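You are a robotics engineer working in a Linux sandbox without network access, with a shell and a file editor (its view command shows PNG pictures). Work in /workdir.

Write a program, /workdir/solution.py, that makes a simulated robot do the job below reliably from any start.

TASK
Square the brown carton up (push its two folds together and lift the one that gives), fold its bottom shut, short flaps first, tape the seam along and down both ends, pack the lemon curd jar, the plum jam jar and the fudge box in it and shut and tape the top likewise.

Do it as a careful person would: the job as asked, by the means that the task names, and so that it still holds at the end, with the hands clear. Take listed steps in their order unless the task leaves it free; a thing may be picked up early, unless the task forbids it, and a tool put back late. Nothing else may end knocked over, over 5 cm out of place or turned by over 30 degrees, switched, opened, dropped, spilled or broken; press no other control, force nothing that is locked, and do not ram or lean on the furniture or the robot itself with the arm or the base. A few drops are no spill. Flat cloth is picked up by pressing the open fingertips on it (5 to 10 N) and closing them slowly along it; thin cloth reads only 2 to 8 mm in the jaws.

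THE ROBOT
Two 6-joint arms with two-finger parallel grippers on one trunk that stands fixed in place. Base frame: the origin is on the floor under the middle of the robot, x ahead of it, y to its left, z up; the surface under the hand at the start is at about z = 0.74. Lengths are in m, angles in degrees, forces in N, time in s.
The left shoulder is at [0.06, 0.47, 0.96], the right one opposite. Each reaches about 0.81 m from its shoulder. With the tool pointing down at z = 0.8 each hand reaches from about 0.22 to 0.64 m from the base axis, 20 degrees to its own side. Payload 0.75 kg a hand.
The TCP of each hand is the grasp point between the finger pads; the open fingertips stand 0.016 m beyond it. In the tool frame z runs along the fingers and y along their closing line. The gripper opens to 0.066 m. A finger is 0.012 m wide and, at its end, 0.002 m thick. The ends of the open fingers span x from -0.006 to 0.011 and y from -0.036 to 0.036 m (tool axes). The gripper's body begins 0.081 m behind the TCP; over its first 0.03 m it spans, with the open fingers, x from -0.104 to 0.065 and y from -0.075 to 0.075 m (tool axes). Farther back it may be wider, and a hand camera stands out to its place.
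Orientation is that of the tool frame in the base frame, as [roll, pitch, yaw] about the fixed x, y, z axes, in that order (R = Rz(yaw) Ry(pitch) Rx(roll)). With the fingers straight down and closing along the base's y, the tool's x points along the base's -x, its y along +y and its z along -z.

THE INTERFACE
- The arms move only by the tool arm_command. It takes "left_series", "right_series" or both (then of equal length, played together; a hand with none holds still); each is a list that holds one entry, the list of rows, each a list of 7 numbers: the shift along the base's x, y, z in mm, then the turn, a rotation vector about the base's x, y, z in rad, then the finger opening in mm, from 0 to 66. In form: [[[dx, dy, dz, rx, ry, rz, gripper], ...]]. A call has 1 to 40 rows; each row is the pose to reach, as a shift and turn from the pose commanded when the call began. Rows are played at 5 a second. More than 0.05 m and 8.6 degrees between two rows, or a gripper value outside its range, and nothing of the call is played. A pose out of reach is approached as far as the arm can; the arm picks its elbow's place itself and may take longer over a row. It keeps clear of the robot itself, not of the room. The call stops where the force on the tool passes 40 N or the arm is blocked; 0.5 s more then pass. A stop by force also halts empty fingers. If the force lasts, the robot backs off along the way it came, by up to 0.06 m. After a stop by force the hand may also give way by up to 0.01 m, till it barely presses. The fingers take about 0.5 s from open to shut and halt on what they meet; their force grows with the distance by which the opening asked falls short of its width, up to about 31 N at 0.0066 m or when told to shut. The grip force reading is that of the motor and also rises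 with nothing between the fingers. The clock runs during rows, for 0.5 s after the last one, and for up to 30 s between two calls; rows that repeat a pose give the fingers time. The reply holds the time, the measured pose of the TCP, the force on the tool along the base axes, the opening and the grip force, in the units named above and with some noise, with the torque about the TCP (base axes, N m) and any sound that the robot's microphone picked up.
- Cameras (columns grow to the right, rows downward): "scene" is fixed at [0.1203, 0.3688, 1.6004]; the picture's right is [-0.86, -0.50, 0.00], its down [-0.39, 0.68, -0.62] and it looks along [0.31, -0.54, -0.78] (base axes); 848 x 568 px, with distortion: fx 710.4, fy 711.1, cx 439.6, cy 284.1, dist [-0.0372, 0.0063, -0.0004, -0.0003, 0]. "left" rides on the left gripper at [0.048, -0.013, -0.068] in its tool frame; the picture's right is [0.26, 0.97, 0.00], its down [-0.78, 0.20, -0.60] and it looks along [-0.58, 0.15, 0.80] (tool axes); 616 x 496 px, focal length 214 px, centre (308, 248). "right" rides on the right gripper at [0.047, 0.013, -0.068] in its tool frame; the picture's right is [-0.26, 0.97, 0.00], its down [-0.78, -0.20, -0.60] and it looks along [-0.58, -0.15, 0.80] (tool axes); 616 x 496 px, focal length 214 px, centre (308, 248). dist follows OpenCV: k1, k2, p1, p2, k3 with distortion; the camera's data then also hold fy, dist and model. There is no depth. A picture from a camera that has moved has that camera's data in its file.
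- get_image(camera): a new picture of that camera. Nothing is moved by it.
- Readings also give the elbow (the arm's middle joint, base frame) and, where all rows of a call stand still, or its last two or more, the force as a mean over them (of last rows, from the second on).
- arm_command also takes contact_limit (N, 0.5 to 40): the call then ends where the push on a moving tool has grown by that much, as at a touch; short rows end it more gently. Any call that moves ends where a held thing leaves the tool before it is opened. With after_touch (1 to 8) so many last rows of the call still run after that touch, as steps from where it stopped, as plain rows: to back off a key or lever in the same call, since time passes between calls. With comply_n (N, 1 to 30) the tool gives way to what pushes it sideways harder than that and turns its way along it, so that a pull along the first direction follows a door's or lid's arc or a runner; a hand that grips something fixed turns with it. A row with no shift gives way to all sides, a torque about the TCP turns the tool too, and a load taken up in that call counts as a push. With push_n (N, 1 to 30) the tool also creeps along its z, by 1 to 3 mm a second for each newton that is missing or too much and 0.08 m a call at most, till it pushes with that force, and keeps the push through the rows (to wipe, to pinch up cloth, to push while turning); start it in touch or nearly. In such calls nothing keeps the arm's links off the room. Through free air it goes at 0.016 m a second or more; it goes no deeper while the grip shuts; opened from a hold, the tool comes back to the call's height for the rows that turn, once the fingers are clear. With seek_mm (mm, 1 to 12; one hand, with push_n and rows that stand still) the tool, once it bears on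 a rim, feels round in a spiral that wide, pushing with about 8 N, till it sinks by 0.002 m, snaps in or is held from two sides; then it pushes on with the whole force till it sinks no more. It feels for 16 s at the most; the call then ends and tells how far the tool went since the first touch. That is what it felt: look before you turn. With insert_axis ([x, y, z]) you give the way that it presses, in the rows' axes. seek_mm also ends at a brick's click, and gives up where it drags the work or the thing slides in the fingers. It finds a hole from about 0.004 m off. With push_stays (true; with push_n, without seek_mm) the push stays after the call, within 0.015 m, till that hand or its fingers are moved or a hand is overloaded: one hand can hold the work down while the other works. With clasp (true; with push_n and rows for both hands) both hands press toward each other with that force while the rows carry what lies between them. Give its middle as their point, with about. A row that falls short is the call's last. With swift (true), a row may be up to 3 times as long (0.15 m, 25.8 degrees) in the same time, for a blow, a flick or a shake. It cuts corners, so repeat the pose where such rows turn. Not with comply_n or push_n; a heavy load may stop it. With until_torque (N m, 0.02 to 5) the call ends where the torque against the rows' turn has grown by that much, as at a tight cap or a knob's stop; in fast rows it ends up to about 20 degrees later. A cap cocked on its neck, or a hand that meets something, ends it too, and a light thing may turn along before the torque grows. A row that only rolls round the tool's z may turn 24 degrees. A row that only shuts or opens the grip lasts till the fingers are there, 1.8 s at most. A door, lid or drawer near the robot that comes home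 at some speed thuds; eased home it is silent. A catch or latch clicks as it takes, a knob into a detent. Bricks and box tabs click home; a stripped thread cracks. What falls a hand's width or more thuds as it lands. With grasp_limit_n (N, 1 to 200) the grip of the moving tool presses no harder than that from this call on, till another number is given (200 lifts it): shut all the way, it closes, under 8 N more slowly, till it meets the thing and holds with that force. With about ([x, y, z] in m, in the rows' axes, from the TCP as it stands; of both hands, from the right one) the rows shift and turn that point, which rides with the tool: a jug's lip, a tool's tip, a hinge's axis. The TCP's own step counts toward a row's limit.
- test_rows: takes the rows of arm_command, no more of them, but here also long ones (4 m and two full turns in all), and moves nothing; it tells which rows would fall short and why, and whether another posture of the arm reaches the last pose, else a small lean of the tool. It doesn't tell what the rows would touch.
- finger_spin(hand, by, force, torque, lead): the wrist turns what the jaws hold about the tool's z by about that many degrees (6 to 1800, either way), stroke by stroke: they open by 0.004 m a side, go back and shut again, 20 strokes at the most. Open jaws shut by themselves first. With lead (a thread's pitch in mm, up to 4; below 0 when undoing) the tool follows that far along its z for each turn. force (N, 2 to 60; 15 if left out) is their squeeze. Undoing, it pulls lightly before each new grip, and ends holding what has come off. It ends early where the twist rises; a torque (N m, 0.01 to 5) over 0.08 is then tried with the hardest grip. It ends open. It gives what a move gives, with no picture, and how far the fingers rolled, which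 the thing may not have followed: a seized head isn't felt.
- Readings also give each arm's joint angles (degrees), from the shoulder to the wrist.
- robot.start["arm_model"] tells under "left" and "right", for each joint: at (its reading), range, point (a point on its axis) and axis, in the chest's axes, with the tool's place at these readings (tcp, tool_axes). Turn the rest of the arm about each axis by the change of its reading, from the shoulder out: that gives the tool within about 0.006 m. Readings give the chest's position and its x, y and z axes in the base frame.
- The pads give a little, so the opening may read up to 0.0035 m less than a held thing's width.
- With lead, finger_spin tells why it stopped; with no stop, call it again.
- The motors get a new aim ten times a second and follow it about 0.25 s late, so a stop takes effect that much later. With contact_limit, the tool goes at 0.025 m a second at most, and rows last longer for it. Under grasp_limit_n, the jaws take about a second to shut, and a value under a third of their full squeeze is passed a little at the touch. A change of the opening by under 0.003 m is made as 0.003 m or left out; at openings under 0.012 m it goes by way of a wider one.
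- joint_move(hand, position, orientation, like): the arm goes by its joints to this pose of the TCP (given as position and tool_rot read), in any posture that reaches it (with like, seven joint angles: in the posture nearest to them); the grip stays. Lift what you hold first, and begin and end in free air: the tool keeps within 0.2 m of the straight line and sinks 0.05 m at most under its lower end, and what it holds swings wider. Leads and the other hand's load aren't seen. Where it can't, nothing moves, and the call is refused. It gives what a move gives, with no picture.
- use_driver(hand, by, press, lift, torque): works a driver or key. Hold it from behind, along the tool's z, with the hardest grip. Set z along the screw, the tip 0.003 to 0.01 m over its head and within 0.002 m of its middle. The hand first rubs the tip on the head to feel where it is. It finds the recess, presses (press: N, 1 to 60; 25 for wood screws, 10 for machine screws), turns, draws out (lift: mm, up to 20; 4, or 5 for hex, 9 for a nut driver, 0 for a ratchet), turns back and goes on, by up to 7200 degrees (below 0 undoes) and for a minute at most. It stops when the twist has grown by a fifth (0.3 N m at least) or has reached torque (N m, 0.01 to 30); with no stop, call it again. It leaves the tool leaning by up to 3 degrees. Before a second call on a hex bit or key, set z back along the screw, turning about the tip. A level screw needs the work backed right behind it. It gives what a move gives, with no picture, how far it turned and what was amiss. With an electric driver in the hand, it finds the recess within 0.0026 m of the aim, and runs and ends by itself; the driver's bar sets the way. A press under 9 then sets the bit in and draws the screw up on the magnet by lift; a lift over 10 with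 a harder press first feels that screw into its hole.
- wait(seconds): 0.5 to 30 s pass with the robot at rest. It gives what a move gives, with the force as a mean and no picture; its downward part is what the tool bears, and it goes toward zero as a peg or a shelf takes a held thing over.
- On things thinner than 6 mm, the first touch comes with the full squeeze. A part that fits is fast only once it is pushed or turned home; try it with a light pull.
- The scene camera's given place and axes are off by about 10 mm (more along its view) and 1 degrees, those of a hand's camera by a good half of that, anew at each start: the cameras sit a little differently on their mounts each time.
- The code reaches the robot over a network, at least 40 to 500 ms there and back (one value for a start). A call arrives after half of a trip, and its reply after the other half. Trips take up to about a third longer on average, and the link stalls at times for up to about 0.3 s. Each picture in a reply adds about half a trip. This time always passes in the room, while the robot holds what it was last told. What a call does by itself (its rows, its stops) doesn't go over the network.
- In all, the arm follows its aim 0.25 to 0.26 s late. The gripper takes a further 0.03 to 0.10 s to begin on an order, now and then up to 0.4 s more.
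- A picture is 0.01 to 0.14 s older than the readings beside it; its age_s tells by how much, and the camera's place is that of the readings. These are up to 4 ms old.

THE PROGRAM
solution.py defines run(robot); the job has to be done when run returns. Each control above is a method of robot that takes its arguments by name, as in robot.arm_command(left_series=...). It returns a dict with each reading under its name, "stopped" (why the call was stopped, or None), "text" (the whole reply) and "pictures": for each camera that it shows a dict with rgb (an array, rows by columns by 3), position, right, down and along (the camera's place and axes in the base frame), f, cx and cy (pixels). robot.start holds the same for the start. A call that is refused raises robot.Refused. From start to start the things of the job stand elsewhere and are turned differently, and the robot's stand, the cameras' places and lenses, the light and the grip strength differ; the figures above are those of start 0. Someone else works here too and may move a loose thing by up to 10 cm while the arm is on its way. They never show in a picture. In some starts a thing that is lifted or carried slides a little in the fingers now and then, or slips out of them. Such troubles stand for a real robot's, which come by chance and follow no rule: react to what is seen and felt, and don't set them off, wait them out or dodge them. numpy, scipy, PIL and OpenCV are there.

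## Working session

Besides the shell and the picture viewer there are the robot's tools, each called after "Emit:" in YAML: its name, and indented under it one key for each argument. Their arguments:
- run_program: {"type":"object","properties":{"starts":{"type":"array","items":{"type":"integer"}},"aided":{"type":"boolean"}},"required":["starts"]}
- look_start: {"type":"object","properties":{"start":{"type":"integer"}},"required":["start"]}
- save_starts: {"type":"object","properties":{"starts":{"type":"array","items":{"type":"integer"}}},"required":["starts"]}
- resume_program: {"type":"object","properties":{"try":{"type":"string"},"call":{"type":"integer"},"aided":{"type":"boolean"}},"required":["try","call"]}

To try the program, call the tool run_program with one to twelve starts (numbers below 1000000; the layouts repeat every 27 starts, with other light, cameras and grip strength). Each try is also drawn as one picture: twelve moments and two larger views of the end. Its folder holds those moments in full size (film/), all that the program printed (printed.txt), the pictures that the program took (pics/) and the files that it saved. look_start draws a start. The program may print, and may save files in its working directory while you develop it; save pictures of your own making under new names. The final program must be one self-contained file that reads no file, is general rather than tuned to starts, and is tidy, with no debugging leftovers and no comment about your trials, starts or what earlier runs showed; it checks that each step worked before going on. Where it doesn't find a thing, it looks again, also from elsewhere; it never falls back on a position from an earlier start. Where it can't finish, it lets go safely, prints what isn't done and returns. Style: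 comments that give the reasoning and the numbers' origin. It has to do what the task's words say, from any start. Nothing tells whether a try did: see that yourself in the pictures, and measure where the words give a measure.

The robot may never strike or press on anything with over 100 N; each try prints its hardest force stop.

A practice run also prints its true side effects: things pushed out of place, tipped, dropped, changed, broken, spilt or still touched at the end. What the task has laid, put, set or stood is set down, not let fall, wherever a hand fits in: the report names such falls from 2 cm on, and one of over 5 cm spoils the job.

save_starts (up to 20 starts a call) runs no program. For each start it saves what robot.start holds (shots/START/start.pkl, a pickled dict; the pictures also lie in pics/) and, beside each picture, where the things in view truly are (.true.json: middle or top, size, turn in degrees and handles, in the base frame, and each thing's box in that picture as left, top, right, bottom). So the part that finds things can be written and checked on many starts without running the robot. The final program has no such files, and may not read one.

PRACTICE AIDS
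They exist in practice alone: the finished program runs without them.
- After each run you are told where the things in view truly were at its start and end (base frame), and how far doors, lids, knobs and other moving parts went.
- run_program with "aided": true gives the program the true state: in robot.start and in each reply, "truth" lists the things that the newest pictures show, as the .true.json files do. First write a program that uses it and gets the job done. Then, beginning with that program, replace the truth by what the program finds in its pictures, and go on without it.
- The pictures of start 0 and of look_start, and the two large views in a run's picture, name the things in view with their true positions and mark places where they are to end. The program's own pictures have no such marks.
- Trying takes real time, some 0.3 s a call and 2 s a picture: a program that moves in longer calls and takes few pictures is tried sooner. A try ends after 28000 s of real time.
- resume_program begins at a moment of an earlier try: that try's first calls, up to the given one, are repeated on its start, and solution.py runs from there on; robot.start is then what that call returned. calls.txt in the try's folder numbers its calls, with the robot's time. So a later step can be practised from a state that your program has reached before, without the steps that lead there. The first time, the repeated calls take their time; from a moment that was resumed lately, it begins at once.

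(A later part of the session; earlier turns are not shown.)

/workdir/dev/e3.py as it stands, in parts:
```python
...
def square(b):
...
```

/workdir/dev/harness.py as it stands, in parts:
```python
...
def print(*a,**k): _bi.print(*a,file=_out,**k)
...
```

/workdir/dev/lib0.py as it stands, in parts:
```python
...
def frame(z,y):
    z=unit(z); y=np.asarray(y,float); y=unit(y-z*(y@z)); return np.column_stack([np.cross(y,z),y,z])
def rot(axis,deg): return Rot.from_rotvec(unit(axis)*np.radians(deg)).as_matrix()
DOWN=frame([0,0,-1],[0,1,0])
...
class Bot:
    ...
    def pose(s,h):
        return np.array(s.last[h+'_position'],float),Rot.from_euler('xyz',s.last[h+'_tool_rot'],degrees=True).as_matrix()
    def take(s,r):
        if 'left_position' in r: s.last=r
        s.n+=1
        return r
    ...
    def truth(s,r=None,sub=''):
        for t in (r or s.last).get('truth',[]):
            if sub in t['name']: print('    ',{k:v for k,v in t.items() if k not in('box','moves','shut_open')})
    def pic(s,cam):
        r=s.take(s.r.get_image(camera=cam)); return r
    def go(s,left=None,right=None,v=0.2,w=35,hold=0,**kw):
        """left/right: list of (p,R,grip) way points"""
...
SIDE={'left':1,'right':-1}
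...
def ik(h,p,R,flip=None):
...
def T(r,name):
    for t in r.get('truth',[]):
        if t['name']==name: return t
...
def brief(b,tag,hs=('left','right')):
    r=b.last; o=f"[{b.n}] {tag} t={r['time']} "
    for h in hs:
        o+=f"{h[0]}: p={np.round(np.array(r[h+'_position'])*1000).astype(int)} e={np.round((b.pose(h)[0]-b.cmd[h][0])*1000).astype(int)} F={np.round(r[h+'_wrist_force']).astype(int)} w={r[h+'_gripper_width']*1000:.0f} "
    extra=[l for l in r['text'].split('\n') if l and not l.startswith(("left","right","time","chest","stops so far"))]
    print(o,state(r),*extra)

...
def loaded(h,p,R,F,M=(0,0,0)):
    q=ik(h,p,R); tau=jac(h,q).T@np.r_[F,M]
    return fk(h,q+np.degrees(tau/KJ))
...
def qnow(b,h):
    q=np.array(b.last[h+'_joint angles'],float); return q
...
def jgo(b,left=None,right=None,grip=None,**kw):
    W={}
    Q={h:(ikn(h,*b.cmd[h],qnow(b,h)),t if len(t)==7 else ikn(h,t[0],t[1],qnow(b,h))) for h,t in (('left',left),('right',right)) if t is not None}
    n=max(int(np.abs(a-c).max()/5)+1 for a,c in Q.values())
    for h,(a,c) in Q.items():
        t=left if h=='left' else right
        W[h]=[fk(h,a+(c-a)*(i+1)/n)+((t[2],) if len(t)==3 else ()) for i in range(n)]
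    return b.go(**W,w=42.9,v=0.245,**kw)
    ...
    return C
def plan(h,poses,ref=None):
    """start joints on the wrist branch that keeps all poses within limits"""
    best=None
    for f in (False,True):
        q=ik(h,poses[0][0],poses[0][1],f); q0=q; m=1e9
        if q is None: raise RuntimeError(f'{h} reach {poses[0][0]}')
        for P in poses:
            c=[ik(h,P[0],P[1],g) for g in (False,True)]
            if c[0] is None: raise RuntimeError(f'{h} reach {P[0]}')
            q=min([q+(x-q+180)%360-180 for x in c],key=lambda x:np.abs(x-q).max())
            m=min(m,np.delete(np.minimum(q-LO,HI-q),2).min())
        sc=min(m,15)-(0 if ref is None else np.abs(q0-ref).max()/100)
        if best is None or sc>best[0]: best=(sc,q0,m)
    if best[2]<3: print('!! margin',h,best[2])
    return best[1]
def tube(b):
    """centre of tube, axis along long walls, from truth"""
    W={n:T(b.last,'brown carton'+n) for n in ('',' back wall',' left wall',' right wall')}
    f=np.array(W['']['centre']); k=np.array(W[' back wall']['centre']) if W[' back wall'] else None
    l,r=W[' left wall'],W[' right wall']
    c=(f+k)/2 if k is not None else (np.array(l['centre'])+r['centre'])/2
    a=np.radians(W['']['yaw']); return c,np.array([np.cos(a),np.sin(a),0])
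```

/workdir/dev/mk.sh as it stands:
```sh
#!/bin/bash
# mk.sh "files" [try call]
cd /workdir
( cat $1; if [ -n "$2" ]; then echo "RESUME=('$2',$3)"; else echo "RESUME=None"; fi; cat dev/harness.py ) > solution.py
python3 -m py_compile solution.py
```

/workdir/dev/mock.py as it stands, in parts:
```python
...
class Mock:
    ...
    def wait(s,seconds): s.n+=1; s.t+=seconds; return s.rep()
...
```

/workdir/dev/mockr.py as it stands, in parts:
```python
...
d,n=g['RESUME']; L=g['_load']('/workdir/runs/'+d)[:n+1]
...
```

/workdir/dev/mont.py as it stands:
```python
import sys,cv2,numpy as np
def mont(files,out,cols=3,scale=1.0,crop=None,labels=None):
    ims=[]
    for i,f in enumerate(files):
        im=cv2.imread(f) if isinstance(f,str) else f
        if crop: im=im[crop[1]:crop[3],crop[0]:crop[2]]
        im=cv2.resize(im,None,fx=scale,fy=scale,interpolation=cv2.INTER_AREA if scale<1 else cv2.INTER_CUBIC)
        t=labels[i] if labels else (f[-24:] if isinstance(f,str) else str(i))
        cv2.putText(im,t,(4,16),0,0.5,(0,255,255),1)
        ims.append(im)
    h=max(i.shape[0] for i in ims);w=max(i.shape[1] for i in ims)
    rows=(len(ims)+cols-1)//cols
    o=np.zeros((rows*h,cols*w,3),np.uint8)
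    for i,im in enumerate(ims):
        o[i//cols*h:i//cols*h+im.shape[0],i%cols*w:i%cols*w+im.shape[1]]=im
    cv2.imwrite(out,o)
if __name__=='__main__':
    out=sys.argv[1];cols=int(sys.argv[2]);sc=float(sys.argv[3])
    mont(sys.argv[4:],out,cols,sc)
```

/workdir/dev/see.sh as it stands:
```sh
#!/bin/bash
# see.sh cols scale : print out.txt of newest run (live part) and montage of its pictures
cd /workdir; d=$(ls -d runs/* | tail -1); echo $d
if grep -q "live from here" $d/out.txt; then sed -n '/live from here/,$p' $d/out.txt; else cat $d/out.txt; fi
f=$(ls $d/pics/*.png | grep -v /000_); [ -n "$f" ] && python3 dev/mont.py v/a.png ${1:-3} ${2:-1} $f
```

View /workdir/start0/pics/000_scene.png

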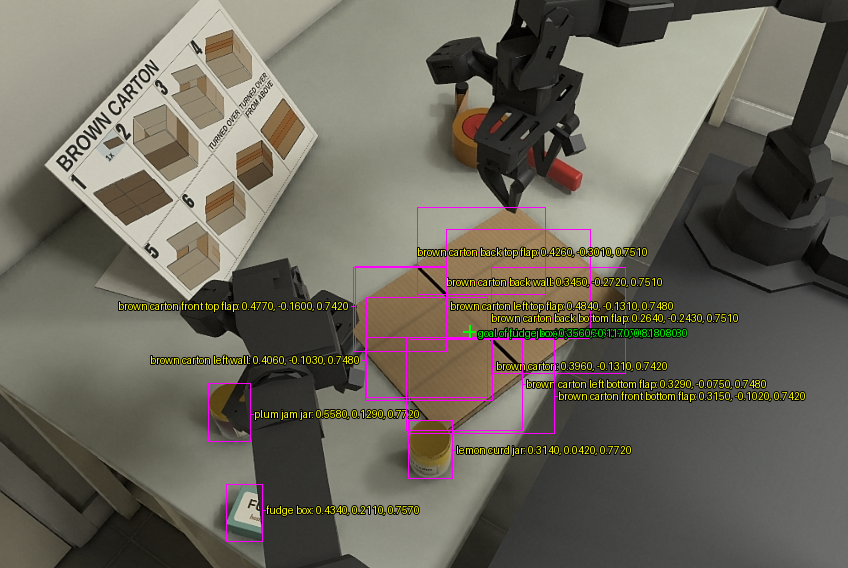

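```bash
cd /workdir; cat > dev/e6.py <<'EOF'
def clasp_pose(c,u,m,half,tilt,gap=0):
    """tools on the end walls; m: carton axis along which tool +x lies; tilt toward m"""
    out={}
    for h in SIDE:
        d=u*SIDE[h]; b_=np.radians(tilt)
        z=d*np.cos(b_)+m*np.sin(b_); x=m*np.cos(b_)-d*np.sin(b_); R=np.column_stack([x,np.cross(z,x),z])
        edge=0.0025-0.0085*np.clip(tilt/8,-1,1)
        out[h]=(c-d*(half+gap)-R@[edge,0,0.016],R)
    return out
def squeeze(P,u,F):
    return {h:loaded(h,*P[h],F*u*SIDE[h]) for h in P}
def flip1(b):
    C=T(b.last,'brown carton'); c=np.array(C['centre']); a=np.radians(C['yaw'])
    u=np.array([np.cos(a),np.sin(a),0]); c[2]=0.74+0.10; n=np.cross(Z,u); F=6; c=c-0.022*n
    P=clasp_pose(c,u,-n,0.1085,0,0.02)
    Q={h:ik(h,P[h][0]+0.10*Z-0.02*u*SIDE[h],P[h][1],False) for h in P}; print(Q)
    b.grip=dict(left=66,right=66); jgo(b,**Q); brief(b,'over'); print(qnow(b,'left'),qnow(b,'right'))
    b.go(**P); brief(b,'beside')
    P=clasp_pose(c,u,-n,0.1085,0); b.go(**P,v=0.05); brief(b,'touch')
    b.go(**squeeze(P,u,F),v=0.05); brief(b,'squeeze')
    b.go(**squeeze(clasp_pose(c+0.04*Z,u,-n,0.1085,0),u,F),v=0.05); brief(b,'lift')
    c1=np.array([0.39,-0.08,0.74+0.195]); u1=np.array([0,-1.,0]); n=np.cross(Z,u1)
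    b.go(**squeeze(clasp_pose(c1,u1,-n,0.1085,0),u1,F),v=0.08); brief(b,'lift')
    W=[squeeze(clasp_pose(c1,u1,rot([0,1,0],a)@-n,0.1085,0),u1,F) for a in range(6,91,6)]
    b.go(**{h:[w[h] for w in W] for h in SIDE}); brief(b,'turned')
    b.pic('scene'); m=Z
    c1[2]=0.74+0.1465+0.01
    b.go(**squeeze(clasp_pose(c1,u1,m,0.1085,0),u1,F),v=0.05); brief(b,'down')
    c1[2]=0.74+0.1465-0.005
    b.go(**squeeze(clasp_pose(c1,u1,m,0.1085,0),u1,F),v=0.05); brief(b,'down')
    b.go(**clasp_pose(c1,u1,m,0.1085,0,0.02),v=0.05); brief(b,'release')
    b.go(**clasp_pose(c1+0.16*Z,u1,m,0.1085,0,0.06),v=0.1); brief(b,'up')
    b.pic('scene'); b.take(b.r.wait(seconds=0.5))
def run(robot):
    b=Bot(robot); square(b); flip1(b); b.truth(sub='wall')
EOF
sed -i 's/^def plan(h,poses,ref=None):/def plan(h,poses,ref=None,br=(False,)):/; s/    for f in (False,True):\n        q=ik(h,poses/XX/' dev/lib0.py
python3 - <<'EOF'
s=open('/workdir/dev/lib0.py').read()
s=s.replace("    for f in (False,True):\n        q=ik(h,poses","    for f in br:\n        q=ik(h,poses")
open('/workdir/dev/lib0.py','w').write(s)
EOF
dev/mk.sh "dev/lib0.py dev/e3.py dev/e6.py dev/e7.py" 017_start11 30; cat dev/mockr.py; python3 dev/mockr.py 2>&1 | tail -20
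```

```text
"""dry-run from the resume point: replays recording, then kinematic mock"""
import sys,os,re,pickle; sys.path.insert(0,'/workdir/dev'); import mock
src=open('/workdir/solution.py').read(); g={}
os.makedirs('/tmp/mock',exist_ok=True); os.chdir('/tmp/mock')
exec(compile(src,'solution.py','exec'),g)
d,n=g['RESUME']; L=g['_load']('/workdir/runs/'+d)[:n+1]
st=dict([r for _,_,r in L if 'left_position' in r][-1]); st['pictures']={}
for _,_,r in L:
    if r.get('pictures'): st['pictures'].update(g['_unpack'](r)['pictures'])
st.setdefault('truth',[])
m=mock.Mock(st); m.n=n; g['run'](m); print('mock done',m.n,'calls',round(m.t),'s')
aw90(b,np.array([0.35,-0.11,0])); shorts(b)
                                       ~~~~~^^^^^^^^^^^^^^^^^^^^^^^^^^^^
  File "solution.py", line 274, in yaw90
    jgo(b,left=(np.array([0.33,0.2,1.05]),DOWN),right=plan('right',[(p+0.07*Z,R)]+W,qnow(b,'right'))); brief(b,'over')
                                                      ~~~~^^^^^^^^^^^^^^^^^^^^^^^^^^^^^^^^^^^^^^^^^^
  File "solution.py", line 170, in plan
    if q is None: raise RuntimeError(f'{h} reach {poses[0][0]}')
                  ^^^^^^^^^^^^^^^^^^^^^^^^^^^^^^^^^^^^^^^^^^^^^^
RuntimeError: right reach [ 0.4233 -0.0577  1.042 ]

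mock done 44 calls 19 s
```

```bash
cd /workdir; dev/mk.sh "dev/lib0.py dev/e3.py dev/e6.py" 017_start11 30; python3 dev/mockr.py 2>&1 | tail -20
```

```text
mock done 44 calls 19 s
```

Emit:
resume_program:
  try: "017_start11"
  call: 30
  aided: true

```text
start 11: the program ran to its end; ended at 63 s after 14 calls; force stops 0; side effects: none; picture: runs/021_start11/film.png
truly, at the start (base frame, m): brown carton middle [0.494, -0.057, 0.742], turned -88.0 degrees; lemon curd jar middle [0.336, 0.157, 0.772], turned 67.0 degrees; brown carton inside top [0.452, -0.058, 0.818], turned -88.0 degrees; plum jam jar middle [0.69, 0.217, 0.772], turned 40.0 degrees; fudge box middle [0.558, 0.223, 0.757], turned 90.0 degrees; brown carton left bottom flap middle [0.411, -0.029, 0.748], turned to 0.0 degrees (shut 90.0, open 0.0); brown carton front bottom flap middle [0.408, -0.06, 0.742], turned to 0.0 degrees (shut 90.0, open 0.0); brown carton back bottom flap middle [0.413, -0.209, 0.751], turned to 0.0 degrees (shut 90.0, open 0.0); brown carton left wall middle [0.493, -0.027, 0.748], turned to 2.0 degrees (shut 90.0, open 0.0); brown carton right bottom flap middle [0.418, -0.239, 0.744], turned to -0.0 degrees (shut 90.0, open 0.0); brown carton back wall middle [0.499, -0.207, 0.751], turned to 178.0 degrees (shut 90.0, open 0.0); brown carton left top flap middle [0.576, -0.024, 0.748], turned to 0.0 degrees (shut 90.0, open 0.0); brown carton right wall middle [0.5, -0.237, 0.744], turned to 2.0 degrees (shut 90.0, open 0.0); brown carton front top flap middle [0.581, -0.054, 0.742], turned to 0.0 degrees (shut 90.0, open 0.0); brown carton back top flap middle [0.586, -0.204, 0.751], turned to 0.0 degrees (shut 90.0, open 0.0)
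truly, at the end (base frame, m): brown carton middle [0.283, -0.075, 0.864], turned -92.0 degrees; lemon curd jar middle [0.336, 0.157, 0.772], turned 67.0 degrees; plum jam jar middle [0.69, 0.217, 0.772], turned 40.0 degrees; fudge box middle [0.558, 0.223, 0.757], turned 90.0 degrees; brown carton left bottom flap middle [0.365, 0.032, 0.946], turned to 0.0 degrees (shut 90.0, open 0.0); brown carton right bottom flap middle [0.356, -0.182, 0.946], turned to -0.0 degrees (shut 90.0, open 0.0); brown carton left wall middle [0.365, 0.032, 0.864], turned to 92.9 degrees (shut 90.0, open 0.0); brown carton right wall middle [0.356, -0.182, 0.864], turned to 92.9 degrees (shut 90.0, open 0.0); brown carton back bottom flap middle [0.437, -0.074, 0.95], turned to 0.0 degrees (shut 90.0, open 0.0); brown carton front bottom flap middle [0.283, -0.075, 0.95], turned to 0.1 degrees (shut 90.0, open 0.0); brown carton back wall middle [0.437, -0.074, 0.864], turned to 87.1 degrees (shut 90.0, open 0.0); brown carton left top flap middle [0.365, 0.032, 0.782], turned to 0.0 degrees (shut 90.0, open 0.0); brown carton right top flap middle [0.356, -0.182, 0.782], turned to -0.0 degrees (shut 90.0, open 0.0); brown carton back top flap middle [0.437, -0.074, 0.778], turned to 0.0 degrees (shut 90.0, open 0.0); brown carton front top flap middle [0.284, -0.075, 0.778], turned to 0.6 degrees (shut 90.0, open 0.0); red tape gun middle [0.549, -0.487, 0.769], turned -13.0 degrees
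truly, parts that move: brown carton left bottom flap turns from 90 (shut) to 0 (open) degrees: 0 at the start, 0 to 0 on the way, 0 at the end; brown carton front bottom flap turns from 90 (shut) to 0 (open) degrees: 0 at the start, 0 to 0.1 on the way, 0.1 at the end; brown carton back bottom flap turns from 90 (shut) to 0 (open) degrees: 0 at the start, 0 to 0 on the way, 0 at the end; brown carton left wall turns from 90 (shut) to 0 (open) degrees: 2 at the start, 2 to 95.2 on the way, 92.9 at the end; brown carton right bottom flap turns from 90 (shut) to 0 (open) degrees: -0 at the start, -0 to -0 on the way, -0 at the end; brown carton back wall turns from 90 (shut) to 0 (open) degrees: 178 at the start, 84.8 to 178 on the way, 87.1 at the end; brown carton left top flap turns from 90 (shut) to 0 (open) degrees: 0 at the start, 0 to 0 on the way, 0 at the end; brown carton right wall turns from 90 (shut) to 0 (open) degrees: 2 at the start, 2 to 95.2 on the way, 92.9 at the end
```

```bash
cd /workdir; dev/see.sh 2 0.8
```

```text
runs/021_start11
======== live from here
{'left': array([ 21.3862,  38.1845,   0.    ,  98.6225, 107.499 ,  74.2357, -49.2482]), 'right': array([  6.889 ,  37.9816,   0.    ,  99.0554,  93.5818,  86.6702, -47.1411])}
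[31] over t=44.6 l: p=[477 111 945] e=[2 0 5] F=[ 1 -1  2] w=66 r: p=[ 488 -215  948] e=[2 3 8] F=[2 0 2] w=66  C[0.5, -0.053, 0.742] yaw-88.0 tilt0 rw=88 lw=88 
[ 21.5  37.3   0.   99.  108.   73.2 -49.3] [  7.3  36.8   0.   99.1  94.2  85.8 -46.5]
[32] beside t=45.8 l: p=[474  92 842] e=[-1  2  2] F=[-6  3  4] w=66 r: p=[ 483 -197  846] e=[-3  1  6] F=[-6 -2  3] w=66  C[0.5, -0.053, 0.742] yaw-88.0 tilt0 rw=88 lw=88 
[33] touch t=46.8 l: p=[477  75 842] e=[1 4 2] F=[-6  5  4] w=66 r: p=[ 485 -182  846] e=[ 0 -3  6] F=[-7 -4  4] w=66  C[0.502, -0.051, 0.742] yaw-88.0 tilt0 lw=91 rw=91 
[34] squeeze t=48.0 l: p=[478  75 842] e=[15 20  0] F=[-6 12  5] w=66 r: p=[ 486 -182  846] e=[ 12 -20   5] F=[ -5 -10   5] w=65  C[0.503, -0.051, 0.742] yaw-89.0 tilt0 lw=91 rw=91 
[35] lift t=49.4 l: p=[479  76 868] e=[ 16  20 -13] F=[ 7  4 -8] w=66 r: p=[ 488 -181  876] e=[ 14 -19  -5] F=[ 8 -7 -6] w=66  C[0.503, -0.05, 0.769] yaw-88.0 tilt1 lw=90 rw=90 
[36] lift t=51.5 l: p=[401  51 926] e=[ 21  17 -10] F=[ 6  6 -6] w=66 r: p=[ 396 -205  937] e=[ 12 -10   2] F=[ 6 -8 -4] w=66  C[0.418, -0.076, 0.829] yaw-92.0 tilt2 lw=88 rw=88 
[37] turned t=55.1 l: p=[398  50 923] e=[ 20  16 -11] F=[ 7  5 -7] w=66 r: p=[ 394 -206  935] e=[ 12 -11   2] F=[ 3 -8 -5] w=66  C[0.29, -0.077, 0.904] yaw-93.0 tilt91 lw=95 rw=95 
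[39] down t=56.6 l: p=[395  50 896] e=[17 16  1] F=[-4 12  3] w=66 r: p=[ 391 -206  901] e=[  8 -11   7] F=[-5 -9  3] w=66  C[0.287, -0.076, 0.873] yaw-93.0 tilt90 lw=95 rw=95 
[40] down t=57.6 l: p=[396  51 884] e=[18 16  3] F=[-4 12  6] w=66 r: p=[ 393 -206  891] e=[ 10 -11  12] F=[-4 -8  7] w=66  C[0.288, -0.077, 0.865] yaw-93.0 tilt90 lw=95 rw=95 
[41] release t=59.0 l: p=[391  64 876] e=[ 1  0 -3] F=[ 4 -3 -3] w=66 r: p=[ 392 -222  888] e=[2 3 9] F=[2 2 1] w=66  C[0.283, -0.075, 0.864] yaw-92.0 tilt90 lw=93 rw=93 
[42] up t=61.4 l: p=[ 390  104 1031] e=[ 0 -1 -8] F=[ 1 -1 -4] w=66 r: p=[ 391 -261 1039] e=[1 3 0] F=[ 0  0 -4] w=66  C[0.283, -0.075, 0.864] yaw-92.0 tilt90 lw=93 rw=93 
     {'name': 'brown carton left wall', 'centre': [0.365, 0.032, 0.864], 'axis': [0.0, 0.0, 1.0], 'pivot': [0.44, 0.031, 0.864], 'now': 92.9}
     {'name': 'brown carton right wall', 'centre': [0.356, -0.182, 0.864], 'axis': [0.0, 0.0, 1.0], 'pivot': [0.281, -0.18, 0.864], 'now': 92.9}
     {'name': 'brown carton back wall', 'centre': [0.437, -0.074, 0.864], 'axis': [0.0, 0.0, 1.0], 'pivot': [0.431, -0.179, 0.864], 'now': 87.1}
```

```bash
cd /workdir; tail -3 runs/021_start11/calls.txt; dev/mk.sh "dev/lib0.py dev/e3.py dev/e6.py dev/e7.py" 021_start11 44; python3 dev/mockr.py 2>&1 | tail -20
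```

```text
42 61.4 s arm_command
43 61.5 s get_image
44 62.6 s wait
"solution.py", line 295, in run
    b=Bot(robot); square(b); flip1(b); yaw90(b,np.array([0.35,-0.11,0])); shorts(b)
                                                                          ~~~~~~^^^
  File "solution.py", line 288, in shorts
    jgo(b,right=plan('right',[(W[0][0]+0.05*Z,R)]+W,qnow(b,'right')))
                ~~~~^^^^^^^^^^^^^^^^^^^^^^^^^^^^^^^^^^^^^^^^^^^^^^^^
  File "solution.py", line 170, in plan
    if q is None: raise RuntimeError(f'{h} reach {poses[0][0]}')
                  ^^^^^^^^^^^^^^^^^^^^^^^^^^^^^^^^^^^^^^^^^^^^^^
RuntimeError: right reach [0.362  0.0554 1.0362]

mock done 51 calls 14 s
```

```bash
cd /workdir; cat > dev/e7.py <<'EOF'
def shorts(b):
    c,u=tube(b); print('tube',c,u); n=np.cross(Z,u)
    def pt(s,hh):
        o={}
        for h in SIDE:
            d=u*SIDE[h]; H=c-0.105*d; H[2]=0.909
            R=frame(-Z+0.32*d,-u)
            o[h]=(H+s*d+hh*Z-R@[0.0025,0,0.016]-0.008*n,R,0)
        return o
    P=pt(-0.05,0.10); b.grip=dict(left=0,right=0)
    jgo(b,**{h:ik(h,P[h][0],P[h][1],False) for h in P}); brief(b,'over')
    for s,hh in ((-0.025,0.045),(0,0.04),(0.022,0.03),(0.036,0.012),(0.036,-0.01),(0.033,-0.025),(0.03,-0.035),(0.03,-0.045)):
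        b.go(**pt(s,hh),v=0.08); brief(b,f'fold {s} {hh}')
    b.pic('scene')
    b.go(**pt(0.03,0.03),v=0.1); brief(b,'off')
    b.go(**pt(-0.06,0.10),v=0.15); brief(b,'off')
    b.pic('scene')
def yaw90(b,goal):
    c,u=tube(b); n=np.cross(Z,u); print('tube',c,u)
    p=c-0.0767*n; p[2]=0.972; R=frame(-Z,-n)
    W=[]
    for f in np.linspace(0,1,12):
        Q=rot(Z,f*np.degrees(np.arctan2(n[0],n[1]))); cc=c+(goal-c)*f; q=cc+Q@(p-c); q[2]=p[2]; W.append((q,Q@R))
    jgo(b,left=(np.array([0.33,0.2,1.05]),DOWN),right=plan('right',[(p+0.05*Z,R)]+W,qnow(b,'right'))); brief(b,'over')
    b.go(right=(p+0.05*Z,R,40),v=0.1)
    b.go(right=(p,R,40),v=0.1); brief(b,'down')
    b.go(right=(b.cmd['right'][0]+p-b.pose('right')[0],R,0),hold=2); brief(b,'shut')
    d=b.cmd['right'][0]-p
    b.go(right=[(q+d,Q) for q,Q in W],v=0.1,w=30); brief(b,'turned')
    b.go(right=(None,None,40),hold=2); b.go(right=(W[-1][0]+0.07*Z,None)); brief(b,'off'); b.pic('scene')
def run(robot):
    b=Bot(robot); square(b); flip1(b); shorts(b); yaw90(b,np.array([0.35,-0.11,0]))
EOF
dev/mk.sh "dev/lib0.py dev/e3.py dev/e6.py dev/e7.py" 021_start11 44; python3 dev/mockr.py 2>&1 | tail -20
```

```text
mock done 65 calls 27 s
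```

Emit:
resume_program:
  try: "021_start11"
  call: 44
  aided: true

```text
start 11: the program ran to its end; ended at 92 s after 21 calls; force stops 0; side effects: none; picture: runs/022_start11/film.png
truly, at the start (base frame, m): brown carton middle [0.494, -0.057, 0.742], turned -88.0 degrees; lemon curd jar middle [0.336, 0.157, 0.772], turned 67.0 degrees; brown carton inside top [0.452, -0.058, 0.818], turned -88.0 degrees; plum jam jar middle [0.69, 0.217, 0.772], turned 40.0 degrees; fudge box middle [0.558, 0.223, 0.757], turned 90.0 degrees; brown carton left bottom flap middle [0.411, -0.029, 0.748], turned to 0.0 degrees (shut 90.0, open 0.0); brown carton front bottom flap middle [0.408, -0.06, 0.742], turned to 0.0 degrees (shut 90.0, open 0.0); brown carton back bottom flap middle [0.413, -0.209, 0.751], turned to 0.0 degrees (shut 90.0, open 0.0); brown carton left wall middle [0.493, -0.027, 0.748], turned to 2.0 degrees (shut 90.0, open 0.0); brown carton right bottom flap middle [0.418, -0.239, 0.744], turned to -0.0 degrees (shut 90.0, open 0.0); brown carton back wall middle [0.499, -0.207, 0.751], turned to 178.0 degrees (shut 90.0, open 0.0); brown carton left top flap middle [0.576, -0.024, 0.748], turned to 0.0 degrees (shut 90.0, open 0.0); brown carton right wall middle [0.5, -0.237, 0.744], turned to 2.0 degrees (shut 90.0, open 0.0); brown carton front top flap middle [0.581, -0.054, 0.742], turned to 0.0 degrees (shut 90.0, open 0.0); brown carton back top flap middle [0.586, -0.204, 0.751], turned to 0.0 degrees (shut 90.0, open 0.0)
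truly, at the end (base frame, m): brown carton middle [0.351, -0.194, 0.864], turned -1.0 degrees; lemon curd jar middle [0.336, 0.157, 0.772], turned 67.0 degrees; brown carton inside top [0.352, -0.117, 0.906], turned -1.0 degrees; plum jam jar middle [0.69, 0.217, 0.772], turned 40.0 degrees; fudge box middle [0.558, 0.223, 0.757], turned 90.0 degrees; brown carton front bottom flap middle [0.351, -0.193, 0.95], turned to 1.2 degrees (shut 90.0, open 0.0); brown carton right bottom flap middle [0.425, -0.117, 0.92], turned to 71.4 degrees (shut 90.0, open 0.0); brown carton left bottom flap middle [0.283, -0.117, 0.921], turned to 70.7 degrees (shut 90.0, open 0.0); brown carton back bottom flap middle [0.357, -0.04, 0.95], turned to 0.0 degrees (shut 90.0, open 0.0); brown carton right wall middle [0.461, -0.118, 0.864], turned to 88.2 degrees (shut 90.0, open 0.0); brown carton left wall middle [0.247, -0.115, 0.864], turned to 88.2 degrees (shut 90.0, open 0.0); brown carton back wall middle [0.357, -0.04, 0.864], turned to 91.8 degrees (shut 90.0, open 0.0); brown carton front top flap middle [0.351, -0.194, 0.778], turned to -0.0 degrees (shut 90.0, open 0.0); brown carton right top flap middle [0.461, -0.118, 0.782], turned to -0.0 degrees (shut 90.0, open 0.0); brown carton left top flap middle [0.247, -0.115, 0.782], turned to -0.0 degrees (shut 90.0, open 0.0); brown carton back top flap middle [0.357, -0.04, 0.778], turned to 0.5 degrees (shut 90.0, open 0.0)
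truly, parts that move: brown carton left bottom flap turns from 90 (shut) to 0 (open) degrees: 0 at the start, 0 to 136.2 on the way, 70.7 at the end; brown carton front bottom flap turns from 90 (shut) to 0 (open) degrees: 0 at the start, 0 to 2.8 on the way, 1.2 at the end; brown carton back bottom flap turns from 90 (shut) to 0 (open) degrees: 0 at the start, 0 to 0 on the way, 0 at the end; brown carton left wall turns from 90 (shut) to 0 (open) degrees: 2 at the start, 2 to 95.2 on the way, 88.2 at the end; brown carton right bottom flap turns from 90 (shut) to 0 (open) degrees: -0 at the start, -0 to 137.5 on the way, 71.4 at the end; brown carton back wall turns from 90 (shut) to 0 (open) degrees: 178 at the start, 84.8 to 178 on the way, 91.8 at the end; brown carton left top flap turns from 90 (shut) to 0 (open) degrees: 0 at the start, 0 to 0 on the way, -0 at the end; brown carton right wall turns from 90 (shut) to 0 (open) degrees: 2 at the start, 2 to 95.2 on the way, 88.2 at the end
```

```bash
cd /workdir; dev/see.sh 2 0.8
```

```text
runs/022_start11
======== live from here
tube [ 0.36   -0.0745  0.864 ] [-0.0349 -0.9994  0.    ]
[45] over t=67.4 l: p=[ 360   86 1026] e=[0 1 1] F=[-6  6 -3] w=0 r: p=[ 349 -234 1023] e=[ 0  0 -1] F=[ 1  0 -3] w=0  C[0.283, -0.075, 0.864] yaw-92.0 tilt90 rw=93 lw=93 
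[46] fold -0.025 0.045 t=68.8 l: p=[361  61 976] e=[2 1 7] F=[1 0 4] w=0 r: p=[ 352 -208  980] e=[ 2  1 11] F=[1 1 3] w=0  C[0.283, -0.075, 0.864] yaw-92.0 tilt90 rw=93 lw=93 
[47] fold 0 0.04 t=69.8 l: p=[359  38 966] e=[1 3 2] F=[-6  7 -2] w=0 r: p=[ 349 -187  970] e=[-2 -3  6] F=[-5 -5 -1] w=0  C[0.284, -0.073, 0.864] yaw-92.0 tilt90 rbf=3 lbf=3 rw=92 lw=92 
[48] fold 0.022 0.03 t=70.8 l: p=[368  24 959] e=[10 10  5] F=[-6 12  2] w=0 r: p=[ 357 -173  961] e=[  5 -10   7] F=[ -4 -10   4] w=0  C[0.29, -0.073, 0.864] yaw-93.0 tilt90 rbf=23 lbf=22 rw=91 lw=91 btf=3 
[49] fold 0.036 0.012 t=71.7 l: p=[365   7 945] e=[8 7 8] F=[-3  8  5] w=0 r: p=[ 355 -155  945] e=[ 3 -7  9] F=[-4 -8  5] w=0  C[0.288, -0.072, 0.864] yaw-93.0 tilt90 rbf=62 lbf=55 rw=91 lw=91 btf=2 
[50] fold 0.036 -0.01 t=72.7 l: p=[364   1 928] e=[ 7  1 14] F=[ 2 -2  8] w=0 r: p=[ 357 -150  929] e=[ 5 -2 14] F=[ 0 -2  8] w=0  C[0.288, -0.072, 0.864] yaw-92.0 tilt90 lbf=83 rbf=91 rw=90 lw=90 btf=1 
[51] fold 0.033 -0.025 t=73.5 l: p=[362   2 912] e=[ 4  0 13] F=[ 2 -3  7] w=0 r: p=[ 356 -150  914] e=[ 4  1 15] F=[1 0 8] w=0  C[0.286, -0.071, 0.864] yaw-92.0 tilt90 lbf=108 rbf=114 rw=90 lw=90 
[52] fold 0.03 -0.035 t=74.3 l: p=[359   4 902] e=[ 2 -1 12] F=[ 2 -2  6] w=0 r: p=[ 354 -150  904] e=[ 2  4 15] F=[2 2 6] w=0  C[0.286, -0.071, 0.864] yaw-92.0 tilt90 rbf=127 lbf=125 rw=90 lw=90 
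[53] fold 0.03 -0.045 t=75.1 l: p=[358   4 891] e=[ 1 -2 11] F=[ 0 -3  6] w=0 r: p=[ 354 -150  894] e=[ 2  4 14] F=[2 2 7] w=0  C[0.286, -0.071, 0.864] yaw-92.0 tilt90 rbf=137 lbf=136 rw=90 lw=90 
[55] off t=76.6 l: p=[356   7 940] e=[ -2   1 -15] F=[ 0 -2 -3] w=0 r: p=[ 350 -154  950] e=[-2  1 -4] F=[ 0  0 -5] w=0  C[0.282, -0.069, 0.864] yaw-92.0 tilt90 lbf=71 rbf=72 lw=89 rw=89 ftf=1 
[56] off t=78.0 l: p=[ 365   93 1018] e=[ 4 -2 -6] F=[ 6 -7  1] w=0 r: p=[ 353 -241 1029] e=[4 3 5] F=[7 4 1] w=0  C[0.282, -0.069, 0.864] yaw-92.0 tilt90 lbf=71 rbf=72 lw=89 rw=89 ftf=1 
tube [ 0.3585 -0.0725  0.864 ] [-0.0349 -0.9994  0.    ]
[58] over t=81.1 l: p=[ 334  196 1049] e=[ 4 -4 -1] F=[ 6 -6  2] w=0 r: p=[ 283  -69 1027] e=[1 1 5] F=[-5 -9 -4] w=0  C[0.282, -0.069, 0.864] yaw-92.0 tilt90 lbf=71 rbf=72 lw=89 rw=89 ftf=1 
[60] down t=83.3 l: p=[ 334  196 1049] e=[ 4 -4 -1] F=[ 5 -7  1] w=0 r: p=[284 -68 982] e=[ 2  2 10] F=[1 2 4] w=40  C[0.282, -0.069, 0.864] yaw-92.0 tilt90 lbf=71 rbf=72 lw=89 rw=89 ftf=1 
[61] shut t=84.5 l: p=[ 334  196 1049] e=[ 4 -4 -1] F=[ 6 -5  1] w=0 r: p=[282 -69 971] e=[2 3 9] F=[1 3 7] w=2  C[0.287, -0.069, 0.864] yaw-91.0 tilt90 lbf=71 rbf=71 lw=89 rw=89 
[62] turned t=89.7 l: p=[ 333  197 1049] e=[ 3 -3 -1] F=[ 4 -4  1] w=0 r: p=[ 349 -189  971] e=[1 0 9] F=[-5 -5  1] w=2  C[0.351, -0.194, 0.864] yaw-1.0 tilt90 fbf=3 lbf=71 rbf=71 lw=88 rw=88 
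[64] off t=92.0 l: p=[ 333  197 1049] e=[ 3 -3 -1] F=[ 3 -3  2] w=0 r: p=[ 352 -185 1039] e=[ 2  1 -3] F=[ 0  0 -4] w=40  C[0.351, -0.194, 0.864] yaw-1.0 tilt90 fbf=1 rbf=71 lbf=71 rw=88 lw=88 
```

View /workdir/v/a.png

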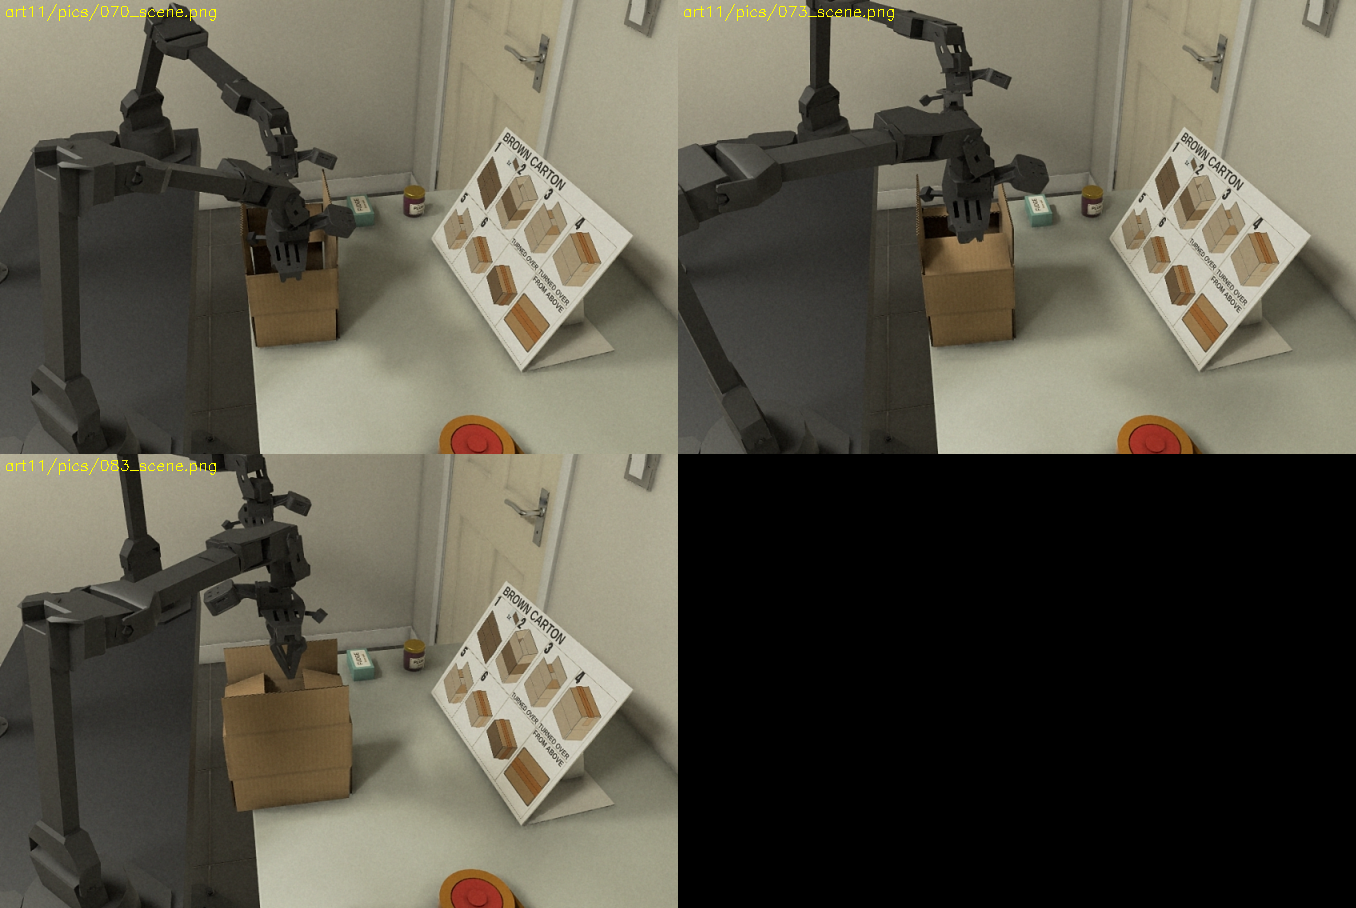

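```bash
cd /workdir; tail -2 runs/022_start11/calls.txt; cat > dev/e8.py <<'EOF'
def longs(b,top=0.9125):
    c,u=tube(b); print('tube',c,u); u=u*np.sign(u[0]); n=np.cross(Z,u); c[2]=top
    def pt(h,s,hh,el,x):
        d=-n*SIDE[h]; H=c-0.0767*d; e=np.radians(el)
        z=d*np.cos(e)-Z*np.sin(e); X=d*np.sin(e)+Z*np.cos(e); R=np.column_stack([X,np.cross(z,X),z])
        return (H+s*d+hh*Z+x*u-R@[-0.006,0,0.016],R,0)
    two=lambda s,hh: dict(left=pt('left',s,hh,40,-0.05),right=pt('right',s,hh,40,0.03))
    P=two(-0.06,0.11); b.grip=dict(left=0,right=0)
    jgo(b,**{h:ik(h,P[h][0],P[h][1],False) for h in P}); brief(b,'over'); print(qnow(b,'left'),qnow(b,'right'))
    for s,hh in ((-0.025,0.055),(0,0.055),(0.025,0.048),(0.045,0.033),(0.055,0.015),(0.057,0.0),(0.057,-0.012),(0.057,-0.02)):
        b.go(**two(s,hh),v=0.08); brief(b,f'fold {s} {hh}')
    b.pic('scene')
    b.go(left=[pt('left',0.057,0.012,30,-0.05),pt('left',0.097,0.012,23,-0.05)],v=0.08); brief(b,'across')
    b.go(left=pt('left',0.097,-0.025,23,-0.05),v=0.08); brief(b,'press')
    b.go(right=[pt('right',0.05,0.05,40,0.03),pt('right',-0.06,0.11,40,0.03)]); brief(b,'off')
    b.pic('scene'); b.pic('right'); b.take(b.r.wait(seconds=0.5))
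def run(robot):
    b=Bot(robot); square(b); flip1(b); shorts(b); yaw90(b,np.array([0.35,-0.11,0])); longs(b)
EOF
dev/mk.sh "dev/lib0.py dev/e3.py dev/e6.py dev/e7.py dev/e8.py" 022_start11 65; python3 dev/mockr.py 2>&1 | tail -20
```

```text
64 92.0 s arm_command
65 92.1 s get_image
mock done 82 calls 22 s
```

Emit:
resume_program:
  try: "022_start11"
  call: 65
  aided: true

```text
start 11: the program ran to its end; ended at 118 s after 17 calls; force stops 2, the hardest at 47 N; side effects: gift carton back bottom is still touched; gift carton front bottom is still touched; picture: runs/023_start11/film.png
truly, at the start (base frame, m): brown carton middle [0.494, -0.057, 0.742], turned -88.0 degrees; lemon curd jar middle [0.336, 0.157, 0.772], turned 67.0 degrees; brown carton inside top [0.452, -0.058, 0.818], turned -88.0 degrees; plum jam jar middle [0.69, 0.217, 0.772], turned 40.0 degrees; fudge box middle [0.558, 0.223, 0.757], turned 90.0 degrees; brown carton left bottom flap middle [0.411, -0.029, 0.748], turned to 0.0 degrees (shut 90.0, open 0.0); brown carton front bottom flap middle [0.408, -0.06, 0.742], turned to 0.0 degrees (shut 90.0, open 0.0); brown carton back bottom flap middle [0.413, -0.209, 0.751], turned to 0.0 degrees (shut 90.0, open 0.0); brown carton left wall middle [0.493, -0.027, 0.748], turned to 2.0 degrees (shut 90.0, open 0.0); brown carton right bottom flap middle [0.418, -0.239, 0.744], turned to -0.0 degrees (shut 90.0, open 0.0); brown carton back wall middle [0.499, -0.207, 0.751], turned to 178.0 degrees (shut 90.0, open 0.0); brown carton left top flap middle [0.576, -0.024, 0.748], turned to 0.0 degrees (shut 90.0, open 0.0); brown carton right wall middle [0.5, -0.237, 0.744], turned to 2.0 degrees (shut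 90.0, open 0.0); brown carton front top flap middle [0.581, -0.054, 0.742], turned to 0.0 degrees (shut 90.0, open 0.0); brown carton back top flap middle [0.586, -0.204, 0.751], turned to 0.0 degrees (shut 90.0, open 0.0)
truly, at the end (base frame, m): brown carton middle [0.413, -0.25, 0.896], turned 41.0 degrees; lemon curd jar middle [0.336, 0.157, 0.772], turned 67.0 degrees; brown carton inside top [0.36, -0.187, 0.926], turned 41.0 degrees; plum jam jar middle [0.69, 0.217, 0.772], turned 40.0 degrees; fudge box middle [0.558, 0.223, 0.757], turned 90.0 degrees; brown carton back bottom flap middle [0.311, -0.124, 0.957], turned to 5.6 degrees (shut 90.0, open 0.0); brown carton front bottom flap middle [0.404, -0.235, 0.98], turned to 5.6 degrees (shut 90.0, open 0.0); brown carton back wall middle [0.315, -0.134, 0.872], turned to 90.9 degrees (shut 90.0, open 0.0); brown carton left bottom flap middle [0.307, -0.23, 0.943], turned to 70.6 degrees (shut 90.0, open 0.0); brown carton right bottom flap middle [0.413, -0.138, 0.937], turned to 71.3 degrees (shut 90.0, open 0.0); brown carton left wall middle [0.283, -0.261, 0.888], turned to 89.1 degrees (shut 90.0, open 0.0); brown carton right wall middle [0.445, -0.123, 0.879], turned to 89.1 degrees (shut 90.0, open 0.0); brown carton back top flap middle [0.321, -0.146, 0.786], turned to -1.3 degrees (shut 90.0, open 0.0); brown carton left top flap middle [0.289, -0.273, 0.807], turned to -0.0 degrees (shut 90.0, open 0.0); brown carton front top flap middle [0.417, -0.261, 0.811], turned to 4.1 degrees (shut 90.0, open 0.0); brown carton right top flap middle [0.451, -0.135, 0.798], turned to -0.5 degrees (shut 90.0, open 0.0)
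truly, parts that move: brown carton left bottom flap turns from 90 (shut) to 0 (open) degrees: 0 at the start, 0 to 136.2 on the way, 70.6 at the end; brown carton front bottom flap turns from 90 (shut) to 0 (open) degrees: 0 at the start, 0 to 8.7 on the way, 5.6 at the end; brown carton back bottom flap turns from 90 (shut) to 0 (open) degrees: 0 at the start, 0 to 8.6 on the way, 5.6 at the end; brown carton left wall turns from 90 (shut) to 0 (open) degrees: 2 at the start, 2 to 92.9 on the way, 89.1 at the end; brown carton right bottom flap turns from 90 (shut) to 0 (open) degrees: -0 at the start, -0 to 137.5 on the way, 71.3 at the end; brown carton back wall turns from 90 (shut) to 0 (open) degrees: 178 at the start, 87.1 to 178 on the way, 90.9 at the end; brown carton left top flap turns from 90 (shut) to 0 (open) degrees: 0 at the start, 0 to 0 on the way, -0 at the end; brown carton right wall turns from 90 (shut) to 0 (open) degrees: 2 at the start, 2 to 92.9 on the way, 89.1 at the end
```

```bash
cd /workdir; dev/see.sh 2 0.8
```

```text
runs/023_start11
======== live from here
tube [ 0.354 -0.117  0.864] [ 0.9998 -0.0175  0.    ]
[67] over t=102.5 l: p=[ 308   29 1044] e=[1 0 7] F=[0 0 3] w=0 r: p=[ 384 -260 1042] e=[3 3 4] F=[7 1 0] w=0  C[0.351, -0.194, 0.864] yaw-1.0 tilt90 fbf=1 rbf=71 lbf=71 rw=88 lw=88 
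[ 49.5   6.5   0.   97.9  44.1  44.7 114.2] [ 10.7  -3.4   0.  110.6  51.   70.3  84. ]
[68] fold -0.025 0.055 t=104.0 l: p=[306  -4 986] e=[0 2 4] F=[-1  2  2] w=0 r: p=[ 384 -227  993] e=[ 2  1 11] F=[1 0 3] w=0  C[0.351, -0.194, 0.864] yaw-1.0 tilt90 fbf=1 lbf=71 rbf=71 lw=88 rw=88 
[69] fold 0 0.055 t=105.0 l: p=[304 -28 982] e=[-1  3  0] F=[-4  7  0] w=0 r: p=[ 382 -205  987] e=[-1 -2  5] F=[-4 -3  0] w=0  C[0.376, -0.184, 0.864] yaw18.0 tilt90 fbf=2 bbf=1 lbf=71 rbf=71 lw=88 rw=88 
[70] fold 0.025 0.048 t=106.0 l: p=[298 -54 976] e=[-7  2  1] F=[-8 13  3] w=0 r: p=[ 397 -195  982] e=[ 14 -17   7] F=[ -1 -10   3] w=0  C[0.4, -0.178, 0.864] yaw38.0 tilt90 bbf=8 fbf=8 lbf=71 rbf=72 lw=90 rw=90 
[71] fold 0.045 0.033 t=107.1 l: p=[281 -81 965] e=[-24  -5   5] F=[-12  14   7] w=0 r: p=[ 412 -185  973] e=[ 28 -27  12] F=[  4 -12   7] w=0  C[0.413, -0.167, 0.864] yaw55.0 tilt90 bbf=8 fbf=8 lbf=71 rbf=72 lw=90 rw=90 ftf=1 
[72] fold 0.055 0.015 t=108.1 l: p=[274 -92 951] e=[-30  -6   9] F=[-14  20  10] w=0 r: p=[ 419 -179  961] e=[ 36 -32  18] F=[  8 -16  12] w=0  C[0.416, -0.163, 0.864] yaw59.0 tilt90 bbf=8 fbf=9 lbf=71 rbf=72 lw=90 rw=90 ftf=3 
[73] fold 0.057 0.0 t=108.8 l: p=[277 -96 948] e=[-27  -8  21] F=[-14  22  18] w=0 r: p=[ 425 -179  956] e=[ 41 -34  29] F=[ 10 -19  23] w=0  C[0.419, -0.164, 0.864] yaw59.0 tilt90 fbf=9 bbf=9 lbf=71 rbf=72 lw=90 rw=90 btf=-3 ftf=6 
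STOP: stopped in row 1 (right hand): the force on the tool passed its limit at 40 N (the readings are from after the stop); the commanded pose is now the measured one
[74] fold 0.057 -0.012 t=109.9 l: p=[281 -98 948] e=[0 0 0] F=[-2  4  4] w=0 r: p=[ 431 -182  958] e=[0 0 0] F=[2 0 2] w=0  C[0.423, -0.167, 0.863] yaw59.0 tilt90 fbf=8 bbf=8 lbf=71 rbf=72 lw=90 rw=90 btf=-4 ftf=9  stopped in row 1 (right hand): the force on the tool passed its limit at 40 N (the readings are from after the stop); the commanded pose is now the measured one
STOP: stopped in row 5 (right hand): the force on the tool passed its limit at 47 N (the readings are from after the stop); the commanded pose is now the measured one
[75] fold 0.057 -0.02 t=111.5 l: p=[283 -99 947] e=[0 0 0] F=[-2  3  1] w=0 r: p=[ 433 -181  961] e=[0 0 0] F=[1 0 3] w=0  C[0.425, -0.168, 0.863] yaw59.0 tilt90 fbf=8 bbf=8 lbf=71 rbf=72 lw=90 rw=90 btf=-1 ftf=10  stopped in row 5 (right hand): the force on the tool passed its limit at 47 N (the readings are from after the stop); the commanded pose is now the measured one
STOP: stopped in row 5 (left hand): the arm was blocked; the commanded pose is now the measured one
[77] across t=113.3 l: p=[ 291 -111  953] e=[0 0 0] F=[ 2 -7  1] w=0 r: p=[ 449 -193  978] e=[0 0 0] F=[ 0 -2  2] w=0  C[0.431, -0.187, 0.87] yaw59.0 tilt90 bbf=8 fbf=4 lbf=71 rbf=72 lw=90 rw=90 btf=-1 ftf=5  stopped in row 5 (left hand): the arm was blocked; the commanded pose is now the measured one
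STOP: stopped in row 4 (left hand): the arm was blocked; the commanded pose is now the measured one
[78] press t=114.9 l: p=[ 298 -125  953] e=[0 0 0] F=[ 2 -5  1] w=0 r: p=[ 458 -202  980] e=[0 0 0] F=[ 4 -2  1] w=0  C[0.438, -0.2, 0.872] yaw60.0 tilt90 bbf=8 fbf=4 lbf=71 rbf=72 lw=90 rw=90 btf=-2 ftf=7  stopped in row 4 (left hand): the arm was blocked; the commanded pose is now the measured one
[79] off t=116.8 l: p=[ 291 -124  952] e=[-7  1 -1] F=[-2  2 -1] w=0 r: p=[ 384 -261 1036] e=[ 3  2 -2] F=[ 7  0 -1] w=0  C[0.413, -0.25, 0.897] yaw41.0 tilt99 bbf=6 fbf=6 lbf=71 rbf=71 lw=89 rw=89 btf=-1 ftf=4 
```

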